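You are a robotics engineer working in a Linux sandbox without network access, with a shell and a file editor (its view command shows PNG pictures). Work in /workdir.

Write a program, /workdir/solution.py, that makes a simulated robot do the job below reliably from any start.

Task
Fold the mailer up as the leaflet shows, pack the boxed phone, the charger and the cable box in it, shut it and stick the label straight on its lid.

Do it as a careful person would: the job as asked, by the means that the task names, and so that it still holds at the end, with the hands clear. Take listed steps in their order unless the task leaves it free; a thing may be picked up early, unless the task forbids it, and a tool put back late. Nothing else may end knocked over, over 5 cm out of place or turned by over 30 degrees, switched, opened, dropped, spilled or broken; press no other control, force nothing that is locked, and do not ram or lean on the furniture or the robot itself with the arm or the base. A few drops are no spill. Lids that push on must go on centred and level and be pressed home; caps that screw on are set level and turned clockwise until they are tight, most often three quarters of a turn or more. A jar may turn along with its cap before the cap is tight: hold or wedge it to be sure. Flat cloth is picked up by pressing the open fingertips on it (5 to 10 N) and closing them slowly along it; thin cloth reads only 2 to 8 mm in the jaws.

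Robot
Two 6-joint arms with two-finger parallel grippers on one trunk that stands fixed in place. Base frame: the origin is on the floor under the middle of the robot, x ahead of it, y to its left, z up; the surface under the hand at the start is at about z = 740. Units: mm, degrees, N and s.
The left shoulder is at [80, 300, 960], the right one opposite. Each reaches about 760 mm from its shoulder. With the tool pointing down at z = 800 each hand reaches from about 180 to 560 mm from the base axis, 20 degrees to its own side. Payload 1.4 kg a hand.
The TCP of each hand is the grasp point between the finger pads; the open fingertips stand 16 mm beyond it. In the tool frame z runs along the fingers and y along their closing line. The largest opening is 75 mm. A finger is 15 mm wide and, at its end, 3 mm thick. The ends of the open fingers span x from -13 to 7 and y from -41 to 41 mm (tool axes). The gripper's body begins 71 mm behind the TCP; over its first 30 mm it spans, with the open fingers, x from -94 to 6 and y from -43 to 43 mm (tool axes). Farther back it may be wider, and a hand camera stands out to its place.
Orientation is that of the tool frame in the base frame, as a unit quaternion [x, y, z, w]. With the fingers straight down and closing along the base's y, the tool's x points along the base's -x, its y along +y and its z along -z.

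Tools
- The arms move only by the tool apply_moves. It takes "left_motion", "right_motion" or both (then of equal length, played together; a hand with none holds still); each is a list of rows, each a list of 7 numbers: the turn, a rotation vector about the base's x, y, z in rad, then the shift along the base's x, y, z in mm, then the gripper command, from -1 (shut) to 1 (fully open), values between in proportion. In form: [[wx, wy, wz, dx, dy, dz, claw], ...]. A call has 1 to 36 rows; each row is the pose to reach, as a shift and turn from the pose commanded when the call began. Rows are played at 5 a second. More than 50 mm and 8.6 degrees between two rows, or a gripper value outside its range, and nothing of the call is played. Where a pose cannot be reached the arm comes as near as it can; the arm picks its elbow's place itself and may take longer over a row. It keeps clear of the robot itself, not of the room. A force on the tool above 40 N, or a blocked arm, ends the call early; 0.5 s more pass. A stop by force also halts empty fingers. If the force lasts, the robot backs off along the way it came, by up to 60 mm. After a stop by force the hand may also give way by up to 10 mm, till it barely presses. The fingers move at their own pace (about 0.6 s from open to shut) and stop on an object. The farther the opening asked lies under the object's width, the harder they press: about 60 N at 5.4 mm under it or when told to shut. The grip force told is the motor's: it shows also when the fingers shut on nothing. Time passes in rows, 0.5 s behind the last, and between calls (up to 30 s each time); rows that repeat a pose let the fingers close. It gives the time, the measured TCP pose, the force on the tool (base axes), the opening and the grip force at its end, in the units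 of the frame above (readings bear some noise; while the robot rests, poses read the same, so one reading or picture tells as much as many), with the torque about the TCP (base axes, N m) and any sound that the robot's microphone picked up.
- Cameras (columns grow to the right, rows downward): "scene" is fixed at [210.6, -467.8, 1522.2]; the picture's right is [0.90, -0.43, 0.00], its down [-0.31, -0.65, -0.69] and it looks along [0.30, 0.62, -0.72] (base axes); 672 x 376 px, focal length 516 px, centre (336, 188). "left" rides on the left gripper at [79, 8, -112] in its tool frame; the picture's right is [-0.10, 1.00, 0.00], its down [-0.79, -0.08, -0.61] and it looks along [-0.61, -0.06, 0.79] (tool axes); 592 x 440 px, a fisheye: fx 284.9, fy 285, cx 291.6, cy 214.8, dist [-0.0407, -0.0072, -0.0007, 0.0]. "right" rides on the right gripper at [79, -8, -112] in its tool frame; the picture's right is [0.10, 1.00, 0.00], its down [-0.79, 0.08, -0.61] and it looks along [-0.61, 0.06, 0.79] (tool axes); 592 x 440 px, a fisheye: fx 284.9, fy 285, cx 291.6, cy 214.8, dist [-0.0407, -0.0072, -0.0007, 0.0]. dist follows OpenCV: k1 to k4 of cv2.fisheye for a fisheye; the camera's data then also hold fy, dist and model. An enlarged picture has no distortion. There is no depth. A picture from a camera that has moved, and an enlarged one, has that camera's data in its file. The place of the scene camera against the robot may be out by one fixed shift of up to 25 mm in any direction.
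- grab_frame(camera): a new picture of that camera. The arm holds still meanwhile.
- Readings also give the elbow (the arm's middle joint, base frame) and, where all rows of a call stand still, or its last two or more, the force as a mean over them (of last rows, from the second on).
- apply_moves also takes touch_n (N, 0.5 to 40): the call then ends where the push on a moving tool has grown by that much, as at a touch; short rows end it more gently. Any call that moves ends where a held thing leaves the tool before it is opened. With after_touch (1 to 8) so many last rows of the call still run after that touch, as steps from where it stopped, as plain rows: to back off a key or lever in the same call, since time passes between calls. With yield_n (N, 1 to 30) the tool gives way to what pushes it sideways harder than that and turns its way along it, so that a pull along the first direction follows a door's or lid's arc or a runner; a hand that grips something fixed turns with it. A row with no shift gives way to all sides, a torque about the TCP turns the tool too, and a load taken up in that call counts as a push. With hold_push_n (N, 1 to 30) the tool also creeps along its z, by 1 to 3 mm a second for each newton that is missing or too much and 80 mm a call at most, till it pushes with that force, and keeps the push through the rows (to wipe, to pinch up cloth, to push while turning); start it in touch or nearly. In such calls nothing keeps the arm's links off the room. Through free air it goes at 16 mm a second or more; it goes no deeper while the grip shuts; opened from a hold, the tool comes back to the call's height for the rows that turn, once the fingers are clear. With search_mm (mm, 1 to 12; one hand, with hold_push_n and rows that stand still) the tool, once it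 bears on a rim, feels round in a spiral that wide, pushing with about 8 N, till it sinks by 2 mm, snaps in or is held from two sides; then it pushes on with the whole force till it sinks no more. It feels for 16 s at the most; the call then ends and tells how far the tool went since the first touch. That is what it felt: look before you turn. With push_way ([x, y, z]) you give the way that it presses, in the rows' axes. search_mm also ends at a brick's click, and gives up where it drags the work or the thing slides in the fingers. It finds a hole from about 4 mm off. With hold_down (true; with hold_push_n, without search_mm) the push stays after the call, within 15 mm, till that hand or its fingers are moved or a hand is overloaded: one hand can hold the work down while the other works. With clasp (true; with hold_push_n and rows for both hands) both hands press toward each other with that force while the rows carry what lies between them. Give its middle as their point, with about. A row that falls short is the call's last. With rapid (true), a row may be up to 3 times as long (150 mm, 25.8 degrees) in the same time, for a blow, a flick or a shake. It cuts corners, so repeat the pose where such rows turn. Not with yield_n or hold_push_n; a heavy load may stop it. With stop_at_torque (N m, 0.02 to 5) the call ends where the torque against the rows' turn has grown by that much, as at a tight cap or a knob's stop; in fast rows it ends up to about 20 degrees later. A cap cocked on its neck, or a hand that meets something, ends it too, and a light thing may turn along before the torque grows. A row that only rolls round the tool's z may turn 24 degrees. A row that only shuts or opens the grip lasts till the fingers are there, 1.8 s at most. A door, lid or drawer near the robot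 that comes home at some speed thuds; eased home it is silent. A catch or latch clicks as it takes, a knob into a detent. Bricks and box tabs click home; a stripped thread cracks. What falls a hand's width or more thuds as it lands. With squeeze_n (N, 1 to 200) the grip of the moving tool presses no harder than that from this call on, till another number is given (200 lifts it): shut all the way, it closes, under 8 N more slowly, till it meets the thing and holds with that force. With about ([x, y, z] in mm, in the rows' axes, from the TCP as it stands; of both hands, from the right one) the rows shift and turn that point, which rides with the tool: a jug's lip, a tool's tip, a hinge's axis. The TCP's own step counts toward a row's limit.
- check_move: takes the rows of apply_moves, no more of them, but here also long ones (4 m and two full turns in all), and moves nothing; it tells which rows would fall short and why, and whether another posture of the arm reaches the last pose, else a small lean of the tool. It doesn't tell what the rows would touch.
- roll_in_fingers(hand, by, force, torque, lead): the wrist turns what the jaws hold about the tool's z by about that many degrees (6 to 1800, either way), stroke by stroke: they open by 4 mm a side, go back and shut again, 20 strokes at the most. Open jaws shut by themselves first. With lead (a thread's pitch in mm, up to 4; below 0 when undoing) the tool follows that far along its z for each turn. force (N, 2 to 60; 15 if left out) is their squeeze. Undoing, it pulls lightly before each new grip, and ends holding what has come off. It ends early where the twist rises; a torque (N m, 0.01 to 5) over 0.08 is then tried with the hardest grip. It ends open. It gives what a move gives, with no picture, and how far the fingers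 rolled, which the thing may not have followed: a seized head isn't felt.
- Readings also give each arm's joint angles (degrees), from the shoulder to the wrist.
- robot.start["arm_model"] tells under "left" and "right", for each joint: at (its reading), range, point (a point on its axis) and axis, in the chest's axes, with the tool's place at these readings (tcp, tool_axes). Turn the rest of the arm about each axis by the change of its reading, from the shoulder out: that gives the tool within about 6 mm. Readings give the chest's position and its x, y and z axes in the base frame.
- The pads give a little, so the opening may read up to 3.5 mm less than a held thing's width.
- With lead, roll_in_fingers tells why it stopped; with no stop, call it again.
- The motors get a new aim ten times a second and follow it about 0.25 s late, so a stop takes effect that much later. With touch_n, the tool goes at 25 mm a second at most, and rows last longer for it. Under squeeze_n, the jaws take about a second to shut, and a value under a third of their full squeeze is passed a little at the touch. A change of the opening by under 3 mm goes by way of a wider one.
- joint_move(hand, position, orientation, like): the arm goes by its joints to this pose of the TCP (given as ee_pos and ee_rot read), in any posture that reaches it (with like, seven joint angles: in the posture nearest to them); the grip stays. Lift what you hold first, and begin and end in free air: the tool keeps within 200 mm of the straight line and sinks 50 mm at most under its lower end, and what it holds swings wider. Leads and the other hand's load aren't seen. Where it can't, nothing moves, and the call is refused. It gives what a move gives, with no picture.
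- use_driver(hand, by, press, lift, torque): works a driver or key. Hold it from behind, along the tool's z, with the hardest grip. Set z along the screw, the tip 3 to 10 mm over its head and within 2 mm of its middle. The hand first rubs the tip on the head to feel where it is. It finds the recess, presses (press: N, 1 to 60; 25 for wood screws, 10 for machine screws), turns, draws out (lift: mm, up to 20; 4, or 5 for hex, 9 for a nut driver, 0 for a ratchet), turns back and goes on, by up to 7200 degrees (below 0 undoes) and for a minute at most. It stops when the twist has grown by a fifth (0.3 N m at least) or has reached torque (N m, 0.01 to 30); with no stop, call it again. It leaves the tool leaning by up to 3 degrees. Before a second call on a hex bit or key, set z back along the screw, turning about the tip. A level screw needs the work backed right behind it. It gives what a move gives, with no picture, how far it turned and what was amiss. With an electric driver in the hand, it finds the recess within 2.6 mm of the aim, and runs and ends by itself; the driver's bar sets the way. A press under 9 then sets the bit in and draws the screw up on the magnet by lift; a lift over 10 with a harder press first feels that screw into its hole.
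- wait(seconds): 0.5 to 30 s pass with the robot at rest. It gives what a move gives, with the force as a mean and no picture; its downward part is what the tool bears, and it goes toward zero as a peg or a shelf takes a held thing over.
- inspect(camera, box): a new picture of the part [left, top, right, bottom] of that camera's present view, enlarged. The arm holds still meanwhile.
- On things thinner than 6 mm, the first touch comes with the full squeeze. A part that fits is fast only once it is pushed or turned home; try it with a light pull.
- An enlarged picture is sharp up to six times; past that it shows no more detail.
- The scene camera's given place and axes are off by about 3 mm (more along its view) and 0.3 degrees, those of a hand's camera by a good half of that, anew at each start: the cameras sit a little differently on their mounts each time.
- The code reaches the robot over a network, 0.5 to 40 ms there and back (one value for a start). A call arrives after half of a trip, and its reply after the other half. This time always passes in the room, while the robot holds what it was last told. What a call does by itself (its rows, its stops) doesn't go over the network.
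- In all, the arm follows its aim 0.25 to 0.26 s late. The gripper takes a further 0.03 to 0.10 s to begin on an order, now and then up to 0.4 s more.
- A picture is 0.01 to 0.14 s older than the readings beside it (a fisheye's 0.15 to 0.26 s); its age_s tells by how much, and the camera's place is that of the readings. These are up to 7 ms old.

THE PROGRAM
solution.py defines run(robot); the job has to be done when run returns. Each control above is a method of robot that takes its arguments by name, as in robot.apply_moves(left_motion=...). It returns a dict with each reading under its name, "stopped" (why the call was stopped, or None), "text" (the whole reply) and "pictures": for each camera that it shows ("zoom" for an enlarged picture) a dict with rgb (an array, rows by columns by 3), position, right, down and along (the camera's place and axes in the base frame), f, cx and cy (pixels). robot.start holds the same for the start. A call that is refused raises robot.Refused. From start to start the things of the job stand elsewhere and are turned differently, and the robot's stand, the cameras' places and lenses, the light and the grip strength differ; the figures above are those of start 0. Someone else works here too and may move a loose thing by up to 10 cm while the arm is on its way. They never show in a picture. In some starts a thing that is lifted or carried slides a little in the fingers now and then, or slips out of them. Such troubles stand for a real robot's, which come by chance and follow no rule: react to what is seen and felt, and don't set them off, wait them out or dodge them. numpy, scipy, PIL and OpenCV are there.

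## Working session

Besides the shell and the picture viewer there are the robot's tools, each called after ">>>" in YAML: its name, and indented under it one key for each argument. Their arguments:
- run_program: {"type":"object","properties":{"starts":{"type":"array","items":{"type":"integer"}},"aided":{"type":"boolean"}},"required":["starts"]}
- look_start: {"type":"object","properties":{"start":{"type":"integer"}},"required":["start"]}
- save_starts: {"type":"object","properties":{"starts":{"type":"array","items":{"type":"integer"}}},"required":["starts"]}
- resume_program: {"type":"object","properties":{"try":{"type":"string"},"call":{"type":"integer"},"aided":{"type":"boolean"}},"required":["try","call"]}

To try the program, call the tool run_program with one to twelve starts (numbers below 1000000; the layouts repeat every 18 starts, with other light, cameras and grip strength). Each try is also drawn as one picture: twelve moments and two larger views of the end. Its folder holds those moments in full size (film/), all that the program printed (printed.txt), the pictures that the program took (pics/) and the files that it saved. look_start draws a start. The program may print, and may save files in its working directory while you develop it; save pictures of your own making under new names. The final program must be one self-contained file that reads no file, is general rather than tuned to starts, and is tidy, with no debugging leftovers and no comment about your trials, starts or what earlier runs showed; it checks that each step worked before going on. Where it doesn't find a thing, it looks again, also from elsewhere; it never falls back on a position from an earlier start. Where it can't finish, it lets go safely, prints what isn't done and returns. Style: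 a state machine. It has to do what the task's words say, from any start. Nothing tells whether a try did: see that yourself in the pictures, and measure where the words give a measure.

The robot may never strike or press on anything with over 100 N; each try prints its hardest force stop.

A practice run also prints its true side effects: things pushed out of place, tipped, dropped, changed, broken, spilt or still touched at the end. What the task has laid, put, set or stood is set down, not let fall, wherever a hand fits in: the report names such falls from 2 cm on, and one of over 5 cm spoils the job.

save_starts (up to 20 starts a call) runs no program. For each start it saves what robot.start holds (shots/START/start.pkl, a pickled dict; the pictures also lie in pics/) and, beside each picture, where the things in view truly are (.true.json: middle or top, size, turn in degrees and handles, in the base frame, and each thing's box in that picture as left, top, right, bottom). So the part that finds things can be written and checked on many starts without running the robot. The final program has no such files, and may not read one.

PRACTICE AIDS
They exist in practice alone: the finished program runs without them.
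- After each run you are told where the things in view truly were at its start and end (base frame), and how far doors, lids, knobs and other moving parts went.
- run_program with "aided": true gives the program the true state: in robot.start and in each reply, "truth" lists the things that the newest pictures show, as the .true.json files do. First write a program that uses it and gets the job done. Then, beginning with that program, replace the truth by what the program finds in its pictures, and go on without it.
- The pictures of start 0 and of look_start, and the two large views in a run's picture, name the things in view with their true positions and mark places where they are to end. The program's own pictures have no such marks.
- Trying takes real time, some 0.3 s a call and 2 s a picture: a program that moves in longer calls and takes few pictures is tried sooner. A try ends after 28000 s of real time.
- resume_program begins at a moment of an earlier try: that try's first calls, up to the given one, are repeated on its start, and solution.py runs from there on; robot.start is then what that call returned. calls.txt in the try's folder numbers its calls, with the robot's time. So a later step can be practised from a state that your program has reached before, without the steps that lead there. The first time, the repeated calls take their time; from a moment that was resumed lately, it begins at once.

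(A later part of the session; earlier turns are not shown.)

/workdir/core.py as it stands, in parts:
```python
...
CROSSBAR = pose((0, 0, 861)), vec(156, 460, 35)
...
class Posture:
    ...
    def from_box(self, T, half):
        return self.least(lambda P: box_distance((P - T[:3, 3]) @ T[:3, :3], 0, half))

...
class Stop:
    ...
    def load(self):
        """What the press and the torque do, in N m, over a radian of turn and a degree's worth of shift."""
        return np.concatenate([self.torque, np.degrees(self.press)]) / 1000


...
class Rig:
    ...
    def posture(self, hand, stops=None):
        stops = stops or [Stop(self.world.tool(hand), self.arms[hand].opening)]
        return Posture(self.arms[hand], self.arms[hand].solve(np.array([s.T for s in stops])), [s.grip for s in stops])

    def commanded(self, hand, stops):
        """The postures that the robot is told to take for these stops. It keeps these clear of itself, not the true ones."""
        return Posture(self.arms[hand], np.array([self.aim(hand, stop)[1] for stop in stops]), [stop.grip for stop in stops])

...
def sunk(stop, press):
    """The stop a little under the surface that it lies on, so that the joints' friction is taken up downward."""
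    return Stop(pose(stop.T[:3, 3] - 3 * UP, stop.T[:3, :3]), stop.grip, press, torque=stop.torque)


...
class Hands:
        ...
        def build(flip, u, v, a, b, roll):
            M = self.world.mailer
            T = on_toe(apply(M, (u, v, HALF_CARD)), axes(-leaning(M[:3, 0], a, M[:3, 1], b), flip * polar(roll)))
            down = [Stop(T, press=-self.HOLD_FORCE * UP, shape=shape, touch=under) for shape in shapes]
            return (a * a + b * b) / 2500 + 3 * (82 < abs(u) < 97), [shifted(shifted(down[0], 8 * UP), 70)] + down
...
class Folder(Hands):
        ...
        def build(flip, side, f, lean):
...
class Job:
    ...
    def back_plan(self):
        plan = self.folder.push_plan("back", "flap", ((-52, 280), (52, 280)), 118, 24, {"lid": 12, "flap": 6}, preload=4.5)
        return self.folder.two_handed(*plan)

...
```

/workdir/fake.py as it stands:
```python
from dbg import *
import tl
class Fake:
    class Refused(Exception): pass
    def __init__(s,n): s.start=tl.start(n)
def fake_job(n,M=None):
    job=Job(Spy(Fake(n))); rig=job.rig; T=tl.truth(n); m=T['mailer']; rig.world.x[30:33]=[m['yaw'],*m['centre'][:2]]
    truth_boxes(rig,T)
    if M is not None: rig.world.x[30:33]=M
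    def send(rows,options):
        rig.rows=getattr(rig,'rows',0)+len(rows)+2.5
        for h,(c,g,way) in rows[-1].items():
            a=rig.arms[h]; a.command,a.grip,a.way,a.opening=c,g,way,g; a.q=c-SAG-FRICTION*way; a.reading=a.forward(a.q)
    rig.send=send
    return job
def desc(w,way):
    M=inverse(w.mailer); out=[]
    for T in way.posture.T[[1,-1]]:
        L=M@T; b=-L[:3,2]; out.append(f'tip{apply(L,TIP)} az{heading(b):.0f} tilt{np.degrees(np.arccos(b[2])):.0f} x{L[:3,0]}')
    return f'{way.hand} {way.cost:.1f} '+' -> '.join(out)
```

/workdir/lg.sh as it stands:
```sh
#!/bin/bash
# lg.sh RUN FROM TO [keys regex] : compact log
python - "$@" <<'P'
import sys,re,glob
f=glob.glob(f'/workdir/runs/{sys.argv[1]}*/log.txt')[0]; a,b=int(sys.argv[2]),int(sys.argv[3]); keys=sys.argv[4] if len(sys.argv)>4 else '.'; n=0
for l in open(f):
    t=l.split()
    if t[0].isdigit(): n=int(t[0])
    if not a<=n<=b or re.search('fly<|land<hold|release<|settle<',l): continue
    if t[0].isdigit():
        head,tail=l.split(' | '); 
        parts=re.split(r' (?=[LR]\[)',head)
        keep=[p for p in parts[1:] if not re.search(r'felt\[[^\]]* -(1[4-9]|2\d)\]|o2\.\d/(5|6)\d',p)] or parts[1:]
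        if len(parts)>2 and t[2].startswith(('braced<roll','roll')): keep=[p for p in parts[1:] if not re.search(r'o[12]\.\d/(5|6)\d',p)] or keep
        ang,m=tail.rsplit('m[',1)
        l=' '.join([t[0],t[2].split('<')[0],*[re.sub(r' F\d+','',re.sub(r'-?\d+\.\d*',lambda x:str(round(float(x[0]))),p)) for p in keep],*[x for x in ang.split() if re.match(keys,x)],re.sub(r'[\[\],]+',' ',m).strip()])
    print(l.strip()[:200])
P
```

```bash
cd /workdir; cat src/c_room.py; f='s/felt//; s/outer/o/g; s/inner/i/g; s/top/t/g; s/front/F/; s/back/B/'; grep -E "^(16[4-9]|17[0-6]) " runs/090_start1/log.txt | cut -c1-210 | sed "$f"; echo; grep -E "^(7[4-9]|8[0-3]) " runs/090_start0/log.txt | cut -c1-210 | sed "$f"
```

```text
# ---------------------------------------------------------------- keeping clear

DEPTHS = vec(0, 25, 56, 73, 87)                     # along a finger, from its end
HEELS = vec(-5, -28, -57, -94, -94)                 # tool x of its sloping edge there
THICKNESS = vec(1.8, 5.5, 18, 26, 26)
CORNERS = vec(*itertools.product((-1, 1), (-1, 0, 1), (-1, 1)))
CROSSBAR = pose((0, 0, 861)), vec(156, 460, 35)
CELL = 5.0                                          # of the maps of the table
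TABLE_GRID = np.stack(np.meshgrid(np.arange(100, 900, CELL), np.arange(-680, 680, CELL), [0.0], indexing="ij"), -1)[:, :, 0]


def cells(P):
    return ((P[..., :2] - TABLE_GRID[0, 0, :2]) / CELL)[..., ::-1].astype(np.float32)


def on_map(image, P):
    """The values of a map of the table under a two-dimensional array of points."""
    return cv2.remap(image, cells(P), None, cv2.INTER_LINEAR, borderMode=cv2.BORDER_REPLICATE)


def box_distance(P, centre, half):
    d = np.abs(P - centre) - half
    return np.sqrt((np.maximum(d, 0) ** 2).sum(-1)) + np.minimum(d.max(-1), 0)


def gripper_distance(P, opening):
    """Distance of points, given in the tool frame, from the gripper; below 0 within it."""
    x, y, z = P[..., 0], np.abs(P[..., 1]), P[..., 2]
    depth, across = 16 - z, y - opening / 2
    sideways = np.maximum(x - 7, 0.72 * (np.interp(depth, DEPTHS, HEELS) - x))
    outward = np.maximum(-across, 0.95 * (across - np.interp(depth, DEPTHS, THICKNESS)))
    lengthwise = np.maximum(-depth, depth - 87)
    parts = [(sideways, outward, lengthwise), (np.abs(x + 43.5) - 50.5, y - 46, np.abs(z + 84) - 18),
             (np.hypot(x + 44, y) - 31, np.abs(z + 150) - 50, -99), (np.abs(x - 45) - 50, y - 20, np.abs(z + 112) - 16)]
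    best = np.inf
    for a, b, c in parts:
        outside = np.sqrt(np.maximum(a, 0) ** 2 + np.maximum(b, 0) ** 2 + np.maximum(c, 0) ** 2)
        best = np.minimum(best, outside + np.minimum(np.maximum(np.maximum(a, b), c), 0))
    return best


def gripper_points():
    """Points on the gripper, fingertips first, and how far each moves along y for a millimetre of opening."""
    rows = []
    for depth in (0, 20, 38, 56, 73, 87):
        heel, thick = np.interp(depth, DEPTHS, HEELS), np.interp(depth, DEPTHS, THICKNESS)
        rows += [(x, s * thick, 16 - depth, s / 2) for s in (1, -1) for x in np.linspace(heel, 7, 2 + depth // 30)]
    rows += [(x, y, z, 0) for x in (-94, -44, 7) for y in (-46, 0, 46) for z in (-66, -101)]
    rows += [(x, y, z, 0) for x in (35, 65, 95) for y in (-20, 20) for z in (-96, -128)]
    rows = np.array(rows, float)
    return rows[:, :3], np.outer(rows[:, 3], (0, 1, 0))


GRIPPER_AT, GRIPPER_OPENS = gripper_points()
TIPS = 4
# Balls round the arm: the joint that each rides behind, its place from that joint with the arm upright, its radius.
BALLS = [(1, 0, 0, 90, 45), (1, 0, 0, 180, 42), (2, 0, 0, 0, 52), (2, -60, 0, 55, 50), (2, -60, 0, 120, 36),
         (2, -60, 0, 180, 36), (3, 0, 0, 0, 44), (3, -35, 0, 35, 38), (3, 0, 0, 74, 42), (3, -45, 0, 74, 36),
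         (3, -75, 0, 74, 36)]
BALL_JOINT, BALL_AT, BALL_SIZE = np.array(BALLS)[:, 0], np.array(BALLS, float)[:, 1:4], vec(*np.array(BALLS)[:, 4], 36)


def card_points(step=8.0):
    """Points all over each panel, in the middle of the card."""
    points = {}
    for name, panel in PANELS.items():
        poly = panel["poly"]
        grid = np.mgrid[poly[:, 0].min():poly[:, 0].max():step, poly[:, 1].min():poly[:, 1].max():step].reshape(2, -1).T
        rim = [np.linspace(a, b, int(np.linalg.norm(b - a) / 6) + 1, endpoint=False) for a, b in zip(poly, np.roll(poly, -1, 0))]
        P = np.concatenate([grid[inside(poly, grid)], *rim])
        points[name] = np.column_stack([P, np.zeros(len(P))])
    return points


CARD_POINTS = card_points()


def card_cloud(frames, skip=()):
    return np.concatenate([apply(frames[name], CARD_POINTS[name]) for name in NAMES if name not in skip] or [np.zeros((1, 3))])


class Posture:
    """An arm and its gripper at a series of true joint angles."""

    def __init__(self, arm, q, opening):
        self.arm, self.q = arm, np.atleast_2d(q)
        self.opening = np.broadcast_to(np.asarray(opening, float), len(self.q))[:, None]
        self.T, joints, turns = arm.chain(self.q)
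        self.points = self.outward(GRIPPER_AT + GRIPPER_OPENS * self.opening[..., None])
        if arm.load:
            self.points = np.concatenate([self.points, self.outward(apply(arm.load[0], CORNERS * arm.load[1])[None])], 1)
        balls = joints[:, BALL_JOINT] + np.einsum("nkij,kj->nki", turns[:, BALL_JOINT], BALL_AT)
        self.balls = np.concatenate([balls, self.outward(vec(-44, 0, -130)[None, None])], 1)

    def outward(self, P):
        return P @ self.T[:, :3, :3].transpose(0, 2, 1) + self.T[:, None, :3, 3]

    def distance(self, P, pick=slice(None)):
        """From the gripper, at each pose, to each of the points."""
        P = (P - self.T[pick, None, :3, 3]) @ self.T[pick, :3, :3]
        gaps = gripper_distance(P, self.opening[pick])
        if self.arm.load:
            T, half, _ = self.arm.load
            return np.minimum(gaps, box_distance((P - T[:3, 3]) @ T[:3, :3], 0, half))
        return gaps

    def least(self, distance):
        return np.minimum(distance(self.points).min(1), (distance(self.balls) - BALL_SIZE).min(1))

    def from_box(self, T, half):
        return self.least(lambda P: box_distance((P - T[:3, 3]) @ T[:3, :3], 0, half))

    def from_clutter(self, top, distances):
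        return self.least(lambda P: np.hypot(on_map(distances, P), np.maximum(P[..., 2] - top, 0)))

    def from_table(self, z, tips=False):
        return np.minimum(self.points[:, 0 if tips else TIPS:, 2].min(1), (self.balls[..., 2] - BALL_SIZE).min(1)) - z

    def from_cloud(self, P, pick=slice(None)):
        balls = np.linalg.norm(self.balls[pick, 6:, None] - P[::7], axis=-1).min(2) - BALL_SIZE[6:]
        return np.minimum(self.distance(P, pick).min(1), balls.min(1)) - HALF_CARD

    def from_arm(self, other):
        gaps = (np.linalg.norm(self.balls[:, :, None] - other.balls[:, None], axis=-1) - BALL_SIZE - BALL_SIZE[:, None]).min((1, 2))
        for a, b in ((self, other), (other, self)):
            gaps = np.minimum(gaps, np.minimum(a.distance(b.points).min(1), (a.distance(b.balls) - BALL_SIZE).min(1)))
        return gaps


def shortfall(value, least, good):
    """Cost of a margin: nothing from good on, growing below that, prohibitive under least."""
    value = np.min(value)
    return 4 * (max(good - value, 0) / (good - least)) ** 2 + (PROHIBITIVE + least - value if value < least else 0)


PROHIBITIVE = 100.0


def search(cost, bounds, rng, count, rival=np.inf, known=()):
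    """Random search within bounds, beside points known from before, narrowed round the best finds unless these are far
    worse than a rival's cost. cost(x) gives a cost and a result; the best such pair is returned, and its x."""
    low, high = np.array(bounds, float).T
    found = []
    for spread, keep in ((None, 0), (0.18, 6), (0.09, 4), (0.04, 2)):
        if spread is None:
            tried = np.array([*known, *rng.uniform(low, high, (count, len(low)))])
        elif found[0][0] > rival + 2 * PROHIBITIVE:
            break
        else:
            seeds = np.array([x for _, _, x in found[:keep]])
            tried = seeds[rng.integers(keep, size=count // 2)] + rng.normal(size=(count // 2, len(low))) * spread * (high - low)
        found += [(*cost(x), x) for x in np.clip(tried, low, high)]
        found.sort(key=lambda item: item[0])
    return found[0]


def find_path(start, goal, free, low, high, rng):
    """Joint angles to pass through from start to goal, by two growing trees. free(a, b) tests a straight piece."""
    if free(start, goal):
        return [goal]
    trees = [[(start, None)], [(goal, None)]]
    for attempt in range(600):
        grown, other = trees[attempt % 2], trees[1 - attempt % 2]
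        aim = np.clip(start + (goal - start) * rng.uniform() + rng.normal(size=6) * vec(20, 20, 20, 25, 25, 35), low, high)
        near = min(grown, key=lambda node: np.linalg.norm(node[0] - aim))
        aim = near[0] + (aim - near[0]) * min(1, rng.uniform(10, 40) / np.linalg.norm(aim - near[0]))
        if not free(near[0], aim):
            continue
        grown.append((aim, near))
        link = min(other, key=lambda node: np.linalg.norm(node[0] - aim))
        if free(aim, link[0]):
            halves = []
            for node in (grown[-1], link):
                halves.append([])
                while node:
                    halves[-1].append(node[0])
                    node = node[1]
            first, second = halves[::-1] if attempt % 2 else halves
            path, k = first[::-1] + second, 0
            while k < len(path) - 2:
                if free(path[k], path[k + 2]):
                    del path[k + 1]
                else:
                    k += 1
            return path[1:]
    return None
164 t379 crimp<crimp_B L[-44.7 -17.6 0.5] e[-2.6 1.6 1. ] [1 0 -16] F22 R[22.4 114. 174.5] e[-0.3 0.9 1.8] felt[0 0 0] F3 o75.0/0 | flap=31 F=14 back=63 m[395, -63][-89, 0]
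165 t381 steer<crimp L[-44.7 -17.7 0.5] e[-2.6 1.6 1. ] [1 0 -16] F22 R[36. 67.9 147.7] e[-3.3 5.3 3.4] felt[1 -1 0] F7 o46.0/0 | flap=30 lid=2 F=14 B=78 m[395, -63][-89, 0]
166 t382 steer<crimp L[-44.7 -17.6 0.5] e[-2.6 1.7 1. ] [1 0 -16] F22 R[41. 60.7 142.9] e[1.7 -2. -1.4] felt[0 0 1] F2 o46.0/1 | flap=30 lid=2 F=14 B=80 m[395, -63][-89, 0]
167 t383 steer<crimp L[-44.7 -17.6 0.5] e[-2.6 1.7 1. ] [1 0 -16] F20 R[40.8 61.2 142.8] e[1.5 -1.5 -1.6] felt[0 0 1] F3 o16.3/2 | flap=23 lid=2 F=14 B=85 m[395, -63][-89, 0]
168 t385 crimp<crimp_B L[-44.7 -17.5 0.5] e[-2.6 1.8 1. ] [1 0 -16] F21 R[42.1 62.6 143.7] e[2.8 -0.1 -0.6] felt[0 0 1] F5 o2.3/51 | flap=5 lid=4 F=14 back=85 m[395, -63][-89, 0]
169 t386 braced<crimp L[-44.9 -16.7 0.3] e[-2.7 2.6 0.8] [0 2 -18] F23 R[42. 3.4 133.1] e[2.7 -11.3 -4.6] felt[0 -4 -8] F11 o2.3/50 | flap=2 lid=-14 B=118 F=14 m[395, -63][-89, 0]
170 t389 release<crimp L[-39.3 -14.8 3.9] e[0. 0. 0.] [0 0 0] F9 R[42.1 3.2 133.1] e[2.8 -11.5 -4.6] felt[0 -4 -8] F10 o2.3/51 | flap=2 lid=-14 B=118 F=14 m[395, -63][-89, 0]
171 t390 let_go<let L[-40.6 -13.8 3.8] e[0. 0. 0.] [0 0 0] F8 R[42.1 3.1 133.1] e[2.8 -11.6 -4.6] felt[0 -4 -8] F10 o2.3/50 | flap=2 lid=-14 B=118 F=14 m[395, -63][-89, 0]
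172 t392 withdraw<let_go L[-63.9 -44.7 37.4] e[-1.9 -6. -16.7] [-2 -4 6] F6 R[42. 2.9 133.1] e[2.7 -11.8 -4.6] felt[0 -4 -8] F10 o2.3/51 | flap=2 lid=-14 F=14 B=118 m[395, -63][-89, 0]
173 t393 fly<travel L[-65.6 -53.4 45.8] e[32.2 -133.5 -116.1] [19 54 -218] F4 R[42. 2.8 133. ] e[2.7 -11.8 -4.7] felt[0 -4 -8] F10 o2.3/51 | flap=2 lid=-14 F=14 B=118 m[395, -63][-89, 0]
174 t394 fly<travel L[-67.5 -55. 44.8] e[30.3 -135.1 -117.1] [22 59 -250] F3 R[42. 2.8 133. ] e[2.7 -11.8 -4.7] felt[0 -4 -8] F10 o2.3/51 | flap=2 lid=-14 F=14 B=118 m[395, -63][-89, 0]

75 t137 hold<push_held R[101.6 -23. 21.2] e[-1.7 2.1 1. ] [1 0 1] F5 | m[281, 81][-77, 0]
76 t138 land<hold R[103.2 -24. 9.9] e[-0. 1. 0.2] [1 0 1] F6 | m[281, 81][-77, 0]
77 t141 land<hold R[107.2 -26.4 -5.1] e[0. 0. 0.] [0 0 0] F18 | m[281, 81][-77, 0]
78 t142 let_go<let R[106.9 -25.1 -4.2] e[0. 0. 0.] [0 0 0] F18 | m[281, 81][-77, 0]
79 t142 withdraw<let_go R[106.3 -24. -4. ] e[0. 0. 0.] [0 0 0] F18 | m[281, 81][-77, 0]
80 t143 withdraw<let_go R[106.3 -24. -4. ] e[0. 0. 0.] [0 0 0] F18 | m[281, 81][-77, 0]
81 t144 withdraw<let_go R[106.3 -24. -4. ] e[0. 0. 0.] [0 0 0] F18 | m[281, 81][-77, 0]
82 t147 fly<travel L[-87.8 75.6 169.6] e[-1.2 -0.9 0.5] [1 0 0] F8 | m[281, 81][-77, 0]
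```

```bash
cd /workdir; cat src/k_move.py; f='s/felt//; s/outer/o/g; s/inner/i/g; s/top/t/g; s/front/F/; s/back/B/';  ./lg.sh 090_start10 243 256 '(outer|top|inner|back|front=)' | cut -c1-170 | sed "$f"; ./lg.sh 090_start12 292 300 '(outer|top|inner|back|front=|.e[LR])' | cut -c1-170 | sed "$f"; ./lg.sh 090_start12 36 41 '(flap)' | cut -c1-170 | sed "$f"
```

```text
# ---------------------------------------------------------------- finding room for the work

EARS = [name for name in NAMES if "ear" in name]


class Mover(Hands):
    """Slides the mailer over the table, to where the next piece of work can be reached and has room."""

    STEPS = vec(10, 15, 15)                                 # between the places that are tried: yaw, x, y
    PRESS = 8.0

    def __init__(self, rig, eyes):
        super().__init__(rig)
        self.eyes = eyes

    def distances(self, names):
        """A map of how far the things named are from what slides over the table."""
        gaps = [np.full(TABLE_GRID.shape[:2], 999.0)]
        for G, half in (self.rig.boxes[name] for name in names if name in self.rig.boxes):
            gaps += [box_distance(apply(inverse(G), TABLE_GRID + (self.world.table + z) * UP), 0, half) for z in (10, 40, 75)]
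        return np.min(gaps, 0).astype(np.float32)

    def hindrance(self, places, loose, room):
        """For each of the places, how much harder it is to pass than bare table, and what it lacks of room for the hands
        at the points room. The loose goods can be pushed aside, if it must be."""
        world, (near, left) = self.world, self.eyes.table_edges
        hard = np.min([self.distances(("feeder", "label", "leaflet"))] + [gaps for _, gaps in self.rig.clutter], 0)
        soft = self.distances(loose)
        frames = panel_frames(np.eye(4), world.angles)
        rim = np.concatenate([apply(frames[name], EDGE_AT[(EDGE_PANEL == k) & (EDGE_ACROSS != SLOT)][::4]) for k, name in enumerate(NAMES)])
        turns, shifts = about(2, places[:, 0]).astype(np.float32), np.insert(places[:, None, 1:], 2, 0, -1).astype(np.float32)
        P, beside = (np.float32(points) @ turns.transpose(0, 2, 1) + shifts for points in (rim, room))
        low = rim[:, 2] < 30
        from_hard, from_soft = on_map(hard, P).min(1), on_map(soft, P[:, low]).min(1)
        overhang = np.maximum(near - P[:, low, 0].min(1), P[:, low, 1].max(1) - left)
        footing = np.minimum(np.minimum(places[:, 1], P[..., 0].mean(1)) - near, left - places[:, 2] - 60)
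        crossbar = (P[..., 0] - np.where(rim[:, 2] > 50, 170, 105)).min(1)
        passing = 12 * ramp(from_hard, 28, 4) ** 2 + 20 * np.maximum(4 - from_hard, 0) + 5 * ramp(from_soft, 14, 2) + 0.3 * np.maximum(-from_soft, 0)
        passing += ramp(overhang, 20, 120) + 200 * ramp(footing, 45, 15) ** 2 + 200 * ramp(crossbar, 15, -10) ** 2
        return passing, 12 * ramp(on_map(hard, beside).min(1), 40, -10) + 4 * ramp(on_map(soft, beside).min(1), 25, 0)

    def routes(self, unfit, loose, room):
        """Ways over the table, the best first, to places that differ. unfit(yaw, x, y) tells how ill places suit the work."""
        here = self.world.place
        lines = [here[k] + step * np.arange(np.ceil((low - here[k]) / step), (high - here[k]) / step)
                 for k, (step, low, high) in enumerate(zip(self.STEPS, (here[0] - 180, min(215, here[1]), min(-225, here[2])),
                                                           (here[0] + 179, max(570, here[1] + 1), max(225, here[2] + 1))))]
        places = np.stack(np.meshgrid(*lines, indexing="ij"), -1)
        index, places = np.arange(places[..., 0].size).reshape(places.shape[:3]), places.reshape(-1, 3)
        passing, lack = self.hindrance(places, loose, room)
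        links = []
        for step in list(itertools.product((-1, 0, 1), repeat=3))[14:]:
            inner = tuple(slice(max(-s, 0), n - max(s, 0)) for s, n in zip(step[1:], index.shape[1:]))
            a, b = (grid[(slice(None), *inner)].ravel() for grid in (index, np.roll(index, np.negative(step), (0, 1, 2))))
            links.append((a, b, np.linalg.norm(step * vec(0.2, 0.12, 0.12)) * (1 + (passing[a] + passing[b]) / 2)))
        a, b, length = map(np.concatenate, zip(*links))
        start = np.argmin(np.abs(places - here).sum(1))
        effort, before = csgraph.dijkstra(csr_matrix((length, (a, b)), (len(places),) * 2), False, start, True)
        cost = effort + passing + lack + unfit(wrap(places[:, 0]), *places[:, 1:].T) + 2.5 * (effort > 0)
        while cost.min() < 250:
            path = [np.argmin(cost)]
            while path[-1] != start:
                path.append(before[path[-1]])
            route = places[path[::-1]]
            route[:, 0] = np.unwrap(route[:, 0], period=360)
            yield route
            off = places - route[-1]
            cost[np.hypot(wrap(off[:, 0]) / 25, np.linalg.norm(off[:, 1:], axis=1) / (40 if len(route) > 1 else 10)) < 1] = np.inf

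    def along(self, route, L, grip, touch):
        """The stops of a grip L, given in the mailer's frame, along a route."""
        places = [self.world.place, *route[2:-1:2], route[-1]]
        return [Stop(standing(place, self.world.table + HALF_CARD) @ L, grip, shape={"place": tuple(place)}, touch=touch) for place in places]

    def carrying_way(self, route):
        """A way to take the mailer along a route, pinched by its front wall or by the flap of its raised lid."""
        world = self.world
        handles = [handle for handle in (("front", -92, 1), ("flap", 258, -1)) if world.frames()[handle[0]][2, 1] * handle[2] < -0.75]

        def build(flip, which, u, lean):
            name, v, inward = handles[min(int(which), len(handles) - 1)]
            L = inverse(world.mailer) @ world.frames()[name] @ tip_at(vec(u, v, 0), axes((np.tan(np.radians(lean)), inward, 0), flip * UP))
            stops = self.along(route, L, 0, (name, "lid") if name == "flap" else (name,))
            cost = (u / 45) ** 2 + (lean / 30) ** 2 + 3 * (name == "front" and abs(u) < 20)
            return cost, [shifted(stops[0], 45, 36), *stops, shifted(stops[-1], 45, 36)]
        return self.best_way(build, [(0, len(handles)), (-50, 50), (-40, 40)], count=30) if handles else None

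    def dragging_way(self, route):
        """A way to drag the flat blank along a route, by open fingertips pressed on an ear. On a larger panel the table
        would keep it from turning. The fingers lead by what they slip."""
        world = self.world
        route = route[0] + (route - route[0]) * (1.15, 1, 1)

        def build(flip, which, roll, lean):
            name = EARS[min(int(which), 3)]
            centre = (PANELS[name]["poly"].min(0) + PANELS[name]["poly"].max(0)) / 2
            width = 42 / np.abs(polar(roll)).max()
            L = on_toe(vec(*centre, HALF_CARD), yaw_turn(roll) @ turn((0, lean, 0)) @ axes(-UP, (0, flip, 0)))
            stops = self.along(route, L, width, [name for name in NAMES if world.frames()[name][2, 2] > 0.99])
            tips = np.array([apply(stop.T, TIP) for stop in stops])
            cost = (lean / 25) ** 2 + (60 - width) / 10 + 4 * ramp(np.linalg.norm(tips[-1] - tips[0]) / (abs(route[-1, 0] - route[0, 0]) + 1), 1.5, 0.3)
            cost += shortfall(np.minimum(tips[:, 0] - self.eyes.table_edges[0], self.eyes.table_edges[1] - tips[:, 1]), 12, 40)
            return cost, [shifted(stops[0], 55), *stops, shifted(stops[-1], 55)]
        return self.best_way(build, [(0, 4), (-90, 90), (-35, 35)], count=40)

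    def slide(self, route):
        """Take the mailer along as much of a route as one grip can."""
        rig, world = self.rig, self.world
        route = route[:14]
        while (way := self.carrying_way(route) or self.dragging_way(route)).cost >= 40:
            if len(route) <= 2:
                raise Trouble("the mailer cannot be slid from where it is")
            route = route[:max(2, 2 * len(route) // 3)]
        rig.travel(way.hand, way.stops)
        self.eyes.track([rig.view(way.hand)])
        above, first, *stops, clear = way.build()
        down = -self.PRESS * UP
        if first.grip:
            self.land(way.hand, Stop(first.T, first.grip, down))
            leads = [(b.T[:3, 3] - a.T[:3, 3]) / max(gap(a.T, b.T)[0], 0.7 * gap(a.T, b.T)[1]) for a, b in zip([first] + stops, stops)]
            rig.go(way.hand, [sunk(shifted(stop, 6 * lead), down + 0.45 * self.PRESS * lead) for stop, lead in zip(stops, leads)], 60, 2)
            reached = Stop(world.tool(way.hand), first.grip)
            rig.go(way.hand, [Stop(reached.T, first.grip, down / 2), shifted(reached, 10 * UP)], 40)
        else:
            rig.go(way.hand, [shifted(first, 0, above.grip)], 80)
            rig.follow({way.hand: [first]}, 5)
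            if not 1 < rig.arms[way.hand].opening < 6:
                raise Trouble("the fingers have missed the mailer")
            rig.go(way.hand, stops, 90)
            rig.follow({way.hand: [shifted(stops[-1], 0, clear.grip)]}, 3)
        rig.go(way.hand, [clear], 100)
        world.x[30:33] = route[-1]
        self.eyes.review((5, 15))
track 245  276/335 d[-1 -3 -8]
246 roll L[-55 -63 46] e[0 1 4] [1 0 -1] o2/59 F=85 oL=2 tL=6 B=75 401  4 -91  10
247 roll R[199 -22 30] e[4 0 0] [-1 1 0] F=85 oL=2 tL=6 B=75 402  6 -91  10
248 roll L[-46 -62 30 ] e[0 2 0] [0 0 -12] o2/59 iR=8 F=87 tR=9 oR=18 B=75 401  -1 -90  0
249 braced R[175 -19 65] e[3 3 -1] [-1 0 1] iR=13 F=86 tR=29 oR=23 B=75 401  -1 -90  0
250 braced R[145 -18 92] e[-2 4 4] [0 -1 1] F=86 tR=24 oR=5 401  -1 -90  0
251 braced R[118 -20 101] e[-4 2 3] [0 0 -1] F=87 tR=24 oR=5 401  -1 -90  0
252 braced R[92 -20 104] e[-6 2 4] [1 -1 1] F=87 oR=5 tR=24 401  -1 -90  0
253 braced R[80 -21 97] e[-5 0 1 ] [1 0 0] o10/0 F=87 oR=5 tR=24 401  -1 -90  0
254 braced R[82 -22 79] e[-1 -2 -3] [0 0 0] o40/0 F=87 oR=5 tR=24 401  -1 -90  0
255 braced R[90 -23 62] e[3 -2 -4] [0 0 0] o62/0 F=87 oR=5 tR=24 401  -1 -90  0
256 braced R[91 -26 49] e[6 -4 -5] [0 0 0] o60/0 F=87 oR=5 tR=24 B=75 401  -1 -90  0
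292 braced R[135 -23 67] e[0 0 2] [-1 0 -2] F=88 feR=88 beR=89 367  104 -86  0
track 295  366/407 d[-2 5 -9]
track 297  171/198 d[-2 2 -13]
299 push R[86 68 26] e[0 0 0] [2 -1 0] beR=89 F=88 B=81 feR=88 366  105 -86  0
300 let_go R[84 70 30] e[0 0 0] [-1 0 0] beR=89 F=88 B=81 feR=88 366  105 -86  0
38 land L[-48 251 -1] e[0 -2 2] [0 0 -19] o67/0 flap=6 266  168 -84  0
39 prise L[-48 250 -1] e[0 -3 2] [0 0 -19] o59/11 flap=6 269  169 -85  0
41 prise L[-49 242 22] e[0 0 0] [0 1 -2] o48/7 flap=55 264  168 -85  0
```

```bash
cd /workdir; cat ckl.py; cat runs/090_start0/out.txt | cut -c1-150 | head -20; cat > t5.py <<'E'
from ckl import *
import core, numpy as np
from core import *
for run,c in (('090_start0',int(sys.argv[1])),('090_start12',47)):
    job=load(run,c); rig=job.rig
    cost,work,hold=job.back_plan()
    st=hold.build()
    print(run,cost,hold.hand,'true',rig.posture(hold.hand,st[:2]).from_box(*CROSSBAR).round(),'cmd',rig.commanded(hold.hand,st[:2]+[sunk(st[1],st[1].press)]).from_box(*CROSSBAR).round(), st[1].T[:3,3].round(), st[1].T[:3,2].round(2))
    P=rig.commanded(hold.hand,[sunk(st[1],st[1].press)])
    print(P.balls[0].round().tolist(), P.points[0][:,0].min(), P.T[0,:3,3].round())
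E
export OMP_NUM_THREADS=1; sed -i '1i import sys' t5.py; python t5.py $(grep -m1 "^lift_flap.*CK" runs/090_start0/out.txt | sed 's/.*CK\([0-9]*\).*/\1/')
```

```text
"""load a checkpoint offline: job=load('086_start4',48)"""
from fake import *
import re as _re
def path(run,n):
    d=glob.glob(f'/workdir/runs/{run}*')[0]; t=float([l for l in open(d+'/calls.txt') if l.startswith(f'{n} ')][0].split()[1]); s=int(d.split('start')[1])
    fs=[f for f in glob.glob('/workdir/ck/*.pkl') if abs(float(os.path.basename(f).split('_')[0])-t)<0.11]
    import tl; m=tl.truth(s%18)['label']['centre']
    fs=[f for f in fs if pickle.load(open(f,'rb'))[1]==n]
    if len(fs)>1: fs.sort(key=lambda f:np.linalg.norm(pickle.load(open(f,'rb'))[0]['rig']['boxes'].get('label',(np.eye(4),))[0][:2,3]-m[:2]))
    return fs[0],s
def load(run,n):
    f,s=path(run,n); st,n,truth,start=pickle.load(open(f,'rb'))
    fk=Fake(s%18); fk.start=start; spy=Spy(fk,n,start); spy.truth=truth; job=Job(spy)
    for name,o in parts(job).items(): vars(o).update(st.get(name,{}))
    return job
survey:  m-88,318,59 d[0 7 2]   CK21 t19 c4
  slide -88,318,59 for [-78 280  76] -> -88,304,91 #32 d[-0 6 2] 
  slide -88,304,91 for [-78 280  78] -> -77,280,80 #42 d[0 5 4] 
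lift_flap: flap=25 m-77,281,81 d[0 4 4]   CK72 t130 c19
raise_back: the move fell short
raise_back: flap=25 m-77,281,81 d[0 4 4]   CK85 t148 c22
raise_back: back=63 flap=28 m-74,280,80 d[1 4 4]   CK111 t207 c27
  slide -74,280,80 for [-93 359  69] -> -94,352,67 #121 d[1 4 5] 
lift_front: front=15 back=62 flap=27 m-93,350,67 d[1 3 5]   CK152 t300 c32
crimp_back: front=15 beL=-9 beR=-9 back=90 lid=-14 flap=11 m-92,349,66 d[1 4 5] back:83!90  CK178 t356 c36
raise_front: front=70 beL=-9 beR=-9 back=82 lid=-15 flap=11 m-94,355,69 d[1 4 5] feR:-6!1 front:89!70 feL:-14!0  CK208 t413 c41
make_side L: the fingers have missed the mailer
make_side L: front=55 outerR=2 beL=-9 outerL=2 beR=-9 back=80 lid=-15 flap=11 m-90,383,93 d[0 3 5] feR:-6!0 front:89!55 feL:-13!0  CK218 t441 c52
  slide -90,383,93 for [-90 341  53] -> -90,383,93 #223 d[-0 4 5] feR:-6!0 front:89!55 feL:-13!0 flap:5!11
make_side L: the fingers have missed the mailer
make_side L: front=55 outerR=2 beL=-9 outerL=2 beR=-9 back=79 lid=-15 flap=11 m-90,383,93 d[1 -1 9] feR:-7!0 front:89!55 feL:-13!0 lid:-20!-15  CK229 
  slide -90,383,93 for [-89 337  57] -> -90,383,93 #233 d[0 1 6] feR:-7!0 front:89!55 feL:-13!0
make_side L: the fingers have missed the mailer
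make_side L: front=55 outerR=2 beL=-9 outerL=2 beR=-9 back=77 lid=-16 flap=11 m-90,383,93 d[1 2 1] feR:-8!0 front:88!55 feL:-13!0  CK239 t489 c73
  slide -90,383,93 for [-89 340  49] -> -90,383,93 #243 d[0 2 4] feR:-8!0 front:88!56 feL:-13!0
090_start0 5.942757654050757 right true [25. 21.] cmd [27. -5. -5.] [281. -31. 758.] [ 0.3  0.6 -0.8]
[[122.0, -257.0, 1031.0], [167.0, -226.0, 1102.0], [209.0, -197.0, 1169.0], [249.0, -170.0, 1103.0], [238.0, -177.0, 1039.0], [228.0, -184.0, 980.0], [217.0, -191.0, 917.0], [251.0, -168.0, 889.0], [230.0, -183.0, 844.0], [266.0, -158.0, 853.0], [290.0, -141.0, 859.0], [232.0, -174.0, 809.0]] 151.00878801911446 [ 220. -103.  692.]
090_start12 5.570493633816889 right true [16. 16.] cmd [6. 7. 9.] [267.  43. 754.] [-0.   0.7 -0.7]
[[120.0, -243.0, 1025.0], [166.0, -200.0, 1089.0], [208.0, -159.0, 1149.0], [253.0, -117.0, 1096.0], [255.0, -115.0, 1031.0], [256.0, -114.0, 972.0], [258.0, -112.0, 907.0], [291.0, -80.0, 888.0], [278.0, -92.0, 838.0], [308.0, -64.0, 855.0], [328.0, -45.0, 867.0], [277.0, -73.0, 807.0]] 136.9749359912767 [230.  -6. 698.]
```

```bash
cd /workdir; sed -n '/def track/,/def spot/p' src/f_eyes.py | head -150
```

```text
    def track(self, views, moved=(1, 3), **ranges):
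        """Bring the mailer's place and shape up to date from views. It may have turned and shifted by about moved, and the
        hinges named lie within their ranges. If the views do not fit then, it is sought farther away."""
        world, fits = self.world, []
        x, P = world.x.copy(), world.P.copy()
        for span, turn_span in ((0, 0), (32, 8), (112, 40), (208, 176)):
            if span < min(3 * moved[1] - 20, 100):
                continue
            world.x, world.P = x.copy(), P.copy()
            for view in views:
                view.rest[:] = 0
            if span:
                world.x[30:33] = max((self.seek_mailer(view, world.place, span, turn_span) for view in views), key=lambda item: item[1])[0]
            world.loosen(*((2, 6) if span else moved), 1.5)
            world.scan(views, ranges)
            found, sought = world.fit(views)
            fits.append(((found + 10) / (sought + 12) - 0.04 * len(fits), world.x, world.P, [view.rest.copy() for view in views]))
            if fits[-1][0] > 0.6:
                return
        share, world.x, world.P, rests = max(fits, key=lambda fit: fit[0])
        for view, rest in zip(views, rests):
            view.rest = rest
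        if share < 0.45:
            world.x, world.P = x, P
            raise Trouble("the mailer is not where or as it should be")

    def blindness(self, posture, other, hinges):
        """How badly the camera of a posture shows the angles of these hinges, past its own gripper and the other one."""
        T, frames = posture.T[0], self.world.frames()
        eye = apply(T, LENS)
        panel, Q, X, kind = visible_edges(frames, eye, [NAMES.index(name) for name in hinges])
        sight = (Q - eye) / np.linalg.norm(Q - eye, axis=1)[:, None] ** 2
        seen = (units(sight) @ T[:3, :3] @ LENS_AXIS > 0.75) * np.where(kind == AGAINST_ROOM, 1, 0.4)
        for gripper, reach in ((posture, units(sight)[:, None] * np.arange(50, 160, 18)[:, None]), (other, (Q - eye)[:, None] * np.arange(0.3, 1, 0.1)[:, None])):
            seen = seen * (gripper.distance((eye + reach).reshape(-1, 3)).reshape(reach.shape[:2]).min(1) > 8)
        cost = 0
        for name in hinges:
            point, axis = hinge_line(frames, name)
            told = ((cross(axis, Q - point) * X).sum(1) * np.linalg.norm(sight, axis=1)) ** 2 @ (seen * (panel == NAMES.index(name)))
            cost += 0.3 / (told + 0.03)
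        return cost

    def lookout(self, target, hands=HANDS, hinges=(), steep=False):
        """The picture of a hand, with shut fingers, that has gone to where its camera has a good view of a point and of
        these hinges; a steep one looks into the box."""
        rig, clouds, found = self.rig, {}, []
        for hand in hands:
            other, now = rig.posture(OTHER[hand]), self.world.tool(hand)

            def cost(x, hand=hand, other=other, now=now):
                eye = target + x[3] * unit(vec(x[0], x[1] * SIDE[hand], 1))
                stop = Stop(looking(eye, target, polar(180 + x[2] * SIDE[hand])))
                rated, posture = rig.rate(hand, [stop], clouds)
                rated += shortfall(posture.from_arm(other), 25, 60) * (1 if OTHER[hand] in rig.busy else 0.03) + gap(now, stop.T)[0] / 150
                rated += self.blindness(posture, other, hinges) if hinges and rated < PROHIBITIVE else 10 * len(hinges)
                slant = (x[:2] - (-0.12, 0)) / 0.15 if steep else (x[:2] - (-0.4, 0.6)) / 0.45
                return rated + slant @ slant + (x[2] / 70) ** 2, (hand, stop)
            found.append(search(cost, [(-1.1, 0.4), (-0.5, 1.3), (-90, 60), (260, 340)], rig.rng, 32)[:2])
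        rated, (hand, stop) = min(found, key=lambda item: item[0])
        if rated >= PROHIBITIVE:
            raise Trouble("there is no place to look from")
        rig.travel(hand, [stop])
        return rig.view(hand)

    def aside(self, hand, stop, target):
        """A stop near another from which the hand's camera sees a target at another angle."""
        sight = unit(target - apply(stop.T, LENS))

        def cost(x):
            other = shifted(stop, x)
            return self.rig.rate(hand, [other], {})[0] + ((np.linalg.norm(cross(x, sight)) - 80) / 15) ** 2 + (x @ sight / 30) ** 2, other
        return search(cost, [(-80, 80), (-80, 80), (0, 80)], self.rig.rng, 20)[1]

    def review(self, moved=(3, 10), hands=HANDS, **ranges):
        """Look at the whole mailer with a hand's camera and the scene camera."""
        rig, frames = self.rig, self.world.frames()
        middle = apply(self.world.mailer, (0, 60, 40))
        target = np.mean([middle] + [card_cloud(frames, set(NAMES) - set(ranges)).mean(0)] * bool(ranges), 0)
        self.track([self.lookout(target, hands, list(ranges)), rig.close_up(middle, 190)], moved, **ranges)
```

```bash
cd /workdir; export OMP_NUM_THREADS=1; f='s/felt//; s/outer/o/g; s/inner/i/g; s/top/t/g; s/front/F/; s/back/B/'; ./lg.sh 090_start0 185 209 '(front)' | cut -c1-150 | sed "$f"; python tt.py 090_start0 207 | tail -5; sed -n '/def scan/,/def fit/p' src/d_world.py
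```

```text
track 186  136/149 d[1 2 6]
187 push L[41 -118 3 ] e[-2 0 0] [0 0 0] F=15 349  67 -92  0
188 braced L[43 -108 18] e[1 6 2] [0 2 1] R[104 16 -2] e[2 0 -3] felt[1 -3 -13] F=27 349  67 -92  1
189 braced L[43 -103 26] e[0 3 1] [0 3 2] R[104 16 -2] e[2 0 -3] felt[1 -3 -13] F=36 350  67 -92  1
190 braced L[40 -97 32] e[-3 -1 -2] [0 3 2] R[103 17 -2 ] e[1 0 -3] felt[1 -3 -12] F=43 352  68 -93  1
191 braced L[39 -92 37 ] e[-4 -8 -3] [0 4 1] R[102 17 -2 ] e[0 0 -3] felt[1 -3 -12] F=49 353  68 -94  2
192 braced L[38 -90 37] e[-5 -6 -2] [0 5 1] R[102 17 -2] e[0 0 -3] felt[1 -3 -12] F=50 353  68 -94  1
193 braced L[38 -89 37] e[-5 -5 -3] [0 6 0] R[102 16 -2 ] e[0 0 -3] felt[1 -4 -12] F=51 354  68 -94  0
194 braced L[37 -88 38] e[-6 -4 -2] [1 7 0] R[102 17 -2 ] e[0 0 -3] felt[1 -4 -11] F=52 354  68 -94  0
195 braced L[38 -67 48] e[-4 4 4] [2 7 -5] R[102 17 -2] e[0 0 -3] felt[1 -4 -11] F=75 354  68 -94  0
196 braced L[39 -49 47] e[-3 8 3] [1 4 -2] R[102 17 -2] e[0 0 -3] felt[1 -4 -11] F=94 354  68 -94  0
197 braced L[40 -47 42] e[-2 0 -1] [0 3 -1] R[103 16 -2] e[1 -1 -3] felt[1 -3 -12] F=98 354  68 -94  0
198 braced L[40 -44 38] e[-2 -6 -2] [0 3 -2] R[103 17 -2] e[0 0 -3] felt[1 -3 -13] F=102 354  68 -94  0
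199 braced L[37 -42 30] e[-5 -12 -4 ] [0 4 -4] R[102 17 -2] e[0 0 -3] felt[1 -3 -13] F=110 354  68 -94  0
200 braced L[31 -45 12] e[-10 -23 -14] [-1 6 -7] R[102 17 -2] e[0 0 -3] felt[1 -4 -12] F=120 354  68 -94  0
202 braced L[28 -89 85] e[0 -1 3 ] [0 0 -2] F=70 355  69 -94  0
204 withdraw R[135 -7 64] e[-2 2 0] [1 -1 2] F=70 355  69 -94  0
===== look
track 207  432/552 d[1 4 5] feR:-6!1 F:89!70 feL:-14!0
===== make_side L
track 210  174/236 d[2 3 6] feR:-6!1 F:89!70 feL:-13!0
front=70 beL=-9 beR=-9 back=82 lid=-15 flap=11 [355, 69, 742, -94, 0] {'front': (0, 99)} [ 3. 10.]
432 551 d[1 4 5] front earR:-6!1 front:89!70 front earL:-14!0
    def scan(self, views, ranges):
        """Set hinges, parents first, to the angles within their ranges that the pictures support best.
        In doubt, they stay as expected."""
        best = [(0.0, {})]
        for name, (low, high) in ranges.items():
            expected, carried = np.clip(self.angles[name], low, high), PANELS[name]["carries"]
            later = [k for other in ranges if NAMES.index(other) in carried[1:] for k in PANELS[other]["carries"]]
            panels, grown = np.setdiff1d(carried, later), []
            for (score, shape), angle in itertools.product(best, [expected, *np.arange(low, high + 0.1, 3.0)]):
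                shape = {**shape, name: angle}
                grown.append((score + self.support(views, self.frames(**shape), panels, 2.0) - 3 * ramp(abs(angle - expected), 0, 25), shape))
            best = sorted(grown, key=lambda item: -item[0])[:9 if later else 1]
        for name, angle in best[0][1].items():
            self.expect(name, angle, 5)

    def aim(self, view, span):
        """Turn a picture's camera by up to span degrees so that the mailer's outline comes to lie on the card's."""
        pic, centre, _ = self.placed(view)
        _, Q, X, kind = visible_edges(self.frames(), pic["position"])
        Q, X = Q[kind == AGAINST_ROOM][::2], X[kind == AGAINST_ROOM][::2]
        if len(Q) < 10:
            return
        for step, extent in ((1.0, span), (0.4, 1.0)):
            pic = self.pic(view)
            grid = np.arange(-extent, extent + 0.01, step)
            tried = np.array([pic["right"] * a + pic["down"] * b + pic["along"] * c
                              for a in grid for b in grid for c in (-extent / 2, 0, extent / 2)])
            width = np.linalg.norm(Q - pic["position"], axis=1)[:, None] * np.radians(step) * 1.2
            turns = Rotation.from_rotvec(-np.radians(tried)).as_matrix()
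            P = np.einsum("kij,nj->kni", turns, np.concatenate([Q - X * width, Q + X * width]) - centre) + centre
            m = view.sample(project(P.reshape(-1, 3), pic).reshape(len(tried), -1, 2))
            within, beyond = m[:, :len(Q)], m[:, len(Q):]
            score = ((within[..., 2] - beyond[..., 2]) * within[..., 3] * beyond[..., 3]).sum(1)
            view.rest[:3] += tried[np.argmax(score - 0.02 * len(Q) * (np.linalg.norm(tried, axis=1) / span) ** 2)]

    def edge_equations(self, views, reach):
        """For each usable edge point: how the unknowns move it, its offset from the edge found, its weight, its kind."""
        frames, parts = self.frames(), []
        for i, view in enumerate(views):
            pic, centre, by_state = self.placed(view)
            panel, Q, X, kind = visible_edges(frames, pic["position"])
            if not len(Q):
                continue
            t, strength, free, scale = view.edge_strength(pic, Q, X, kind, reach)
            peak = np.zeros(strength.shape, bool)
            peak[:, 1:-1] = (strength[:, 1:-1] >= strength[:, :-2]) & (strength[:, 1:-1] > strength[:, 2:])
            score = np.minimum(strength, 0.5) * peak * np.exp(-0.72 * (t / reach) ** 2)
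            rows, j = np.arange(len(Q)), np.clip(score.argmax(1), 1, len(t) - 2)
            before, at, after = strength[rows, j - 1], strength[rows, j], strength[rows, j + 1]
            offset = t[j] + 0.25 * np.clip((before - after) / np.minimum(before - 2 * at + after, -1e-6), -1, 1)
            weight = np.clip((score[rows, j] > 0) * (at - 0.03) / 0.15, 0, 1) * np.where(kind == AGAINST_ROOM, 1, 0.35)
            G = X * scale[:, None]
            by_camera = -np.hstack([np.radians(cross(Q - centre, G)), G])
            J = np.zeros((len(Q), self.SIZE + 6 * len(views)))
            J[:, :self.SIZE] = by_camera @ by_state
            J[:, self.SIZE + 6 * i:self.SIZE + 6 * i + 6] = by_camera
            J[:, self.MAILER] = np.column_stack([np.radians(cross(Q - frames["base"][:3, 3], G)[:, 2]), G])
            for name, k in self.HINGE.items():
                carried, F = np.isin(panel, PANELS[name]["carries"]), frames[name]
                swing = cross(F[:3, :3] @ PANELS[name]["axis"], Q[carried] - apply(F, PANELS[name]["hinge"]))
                J[carried, k] = np.radians((swing * G[carried]).sum(1))
            parts.append((J[free], offset[free], weight[free], kind[free]))
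        return [np.concatenate(part) for part in zip(*parts)]

    def fit(self, views, reaches=(8, 5, 3, 2, 2), scatter=1.0):
```

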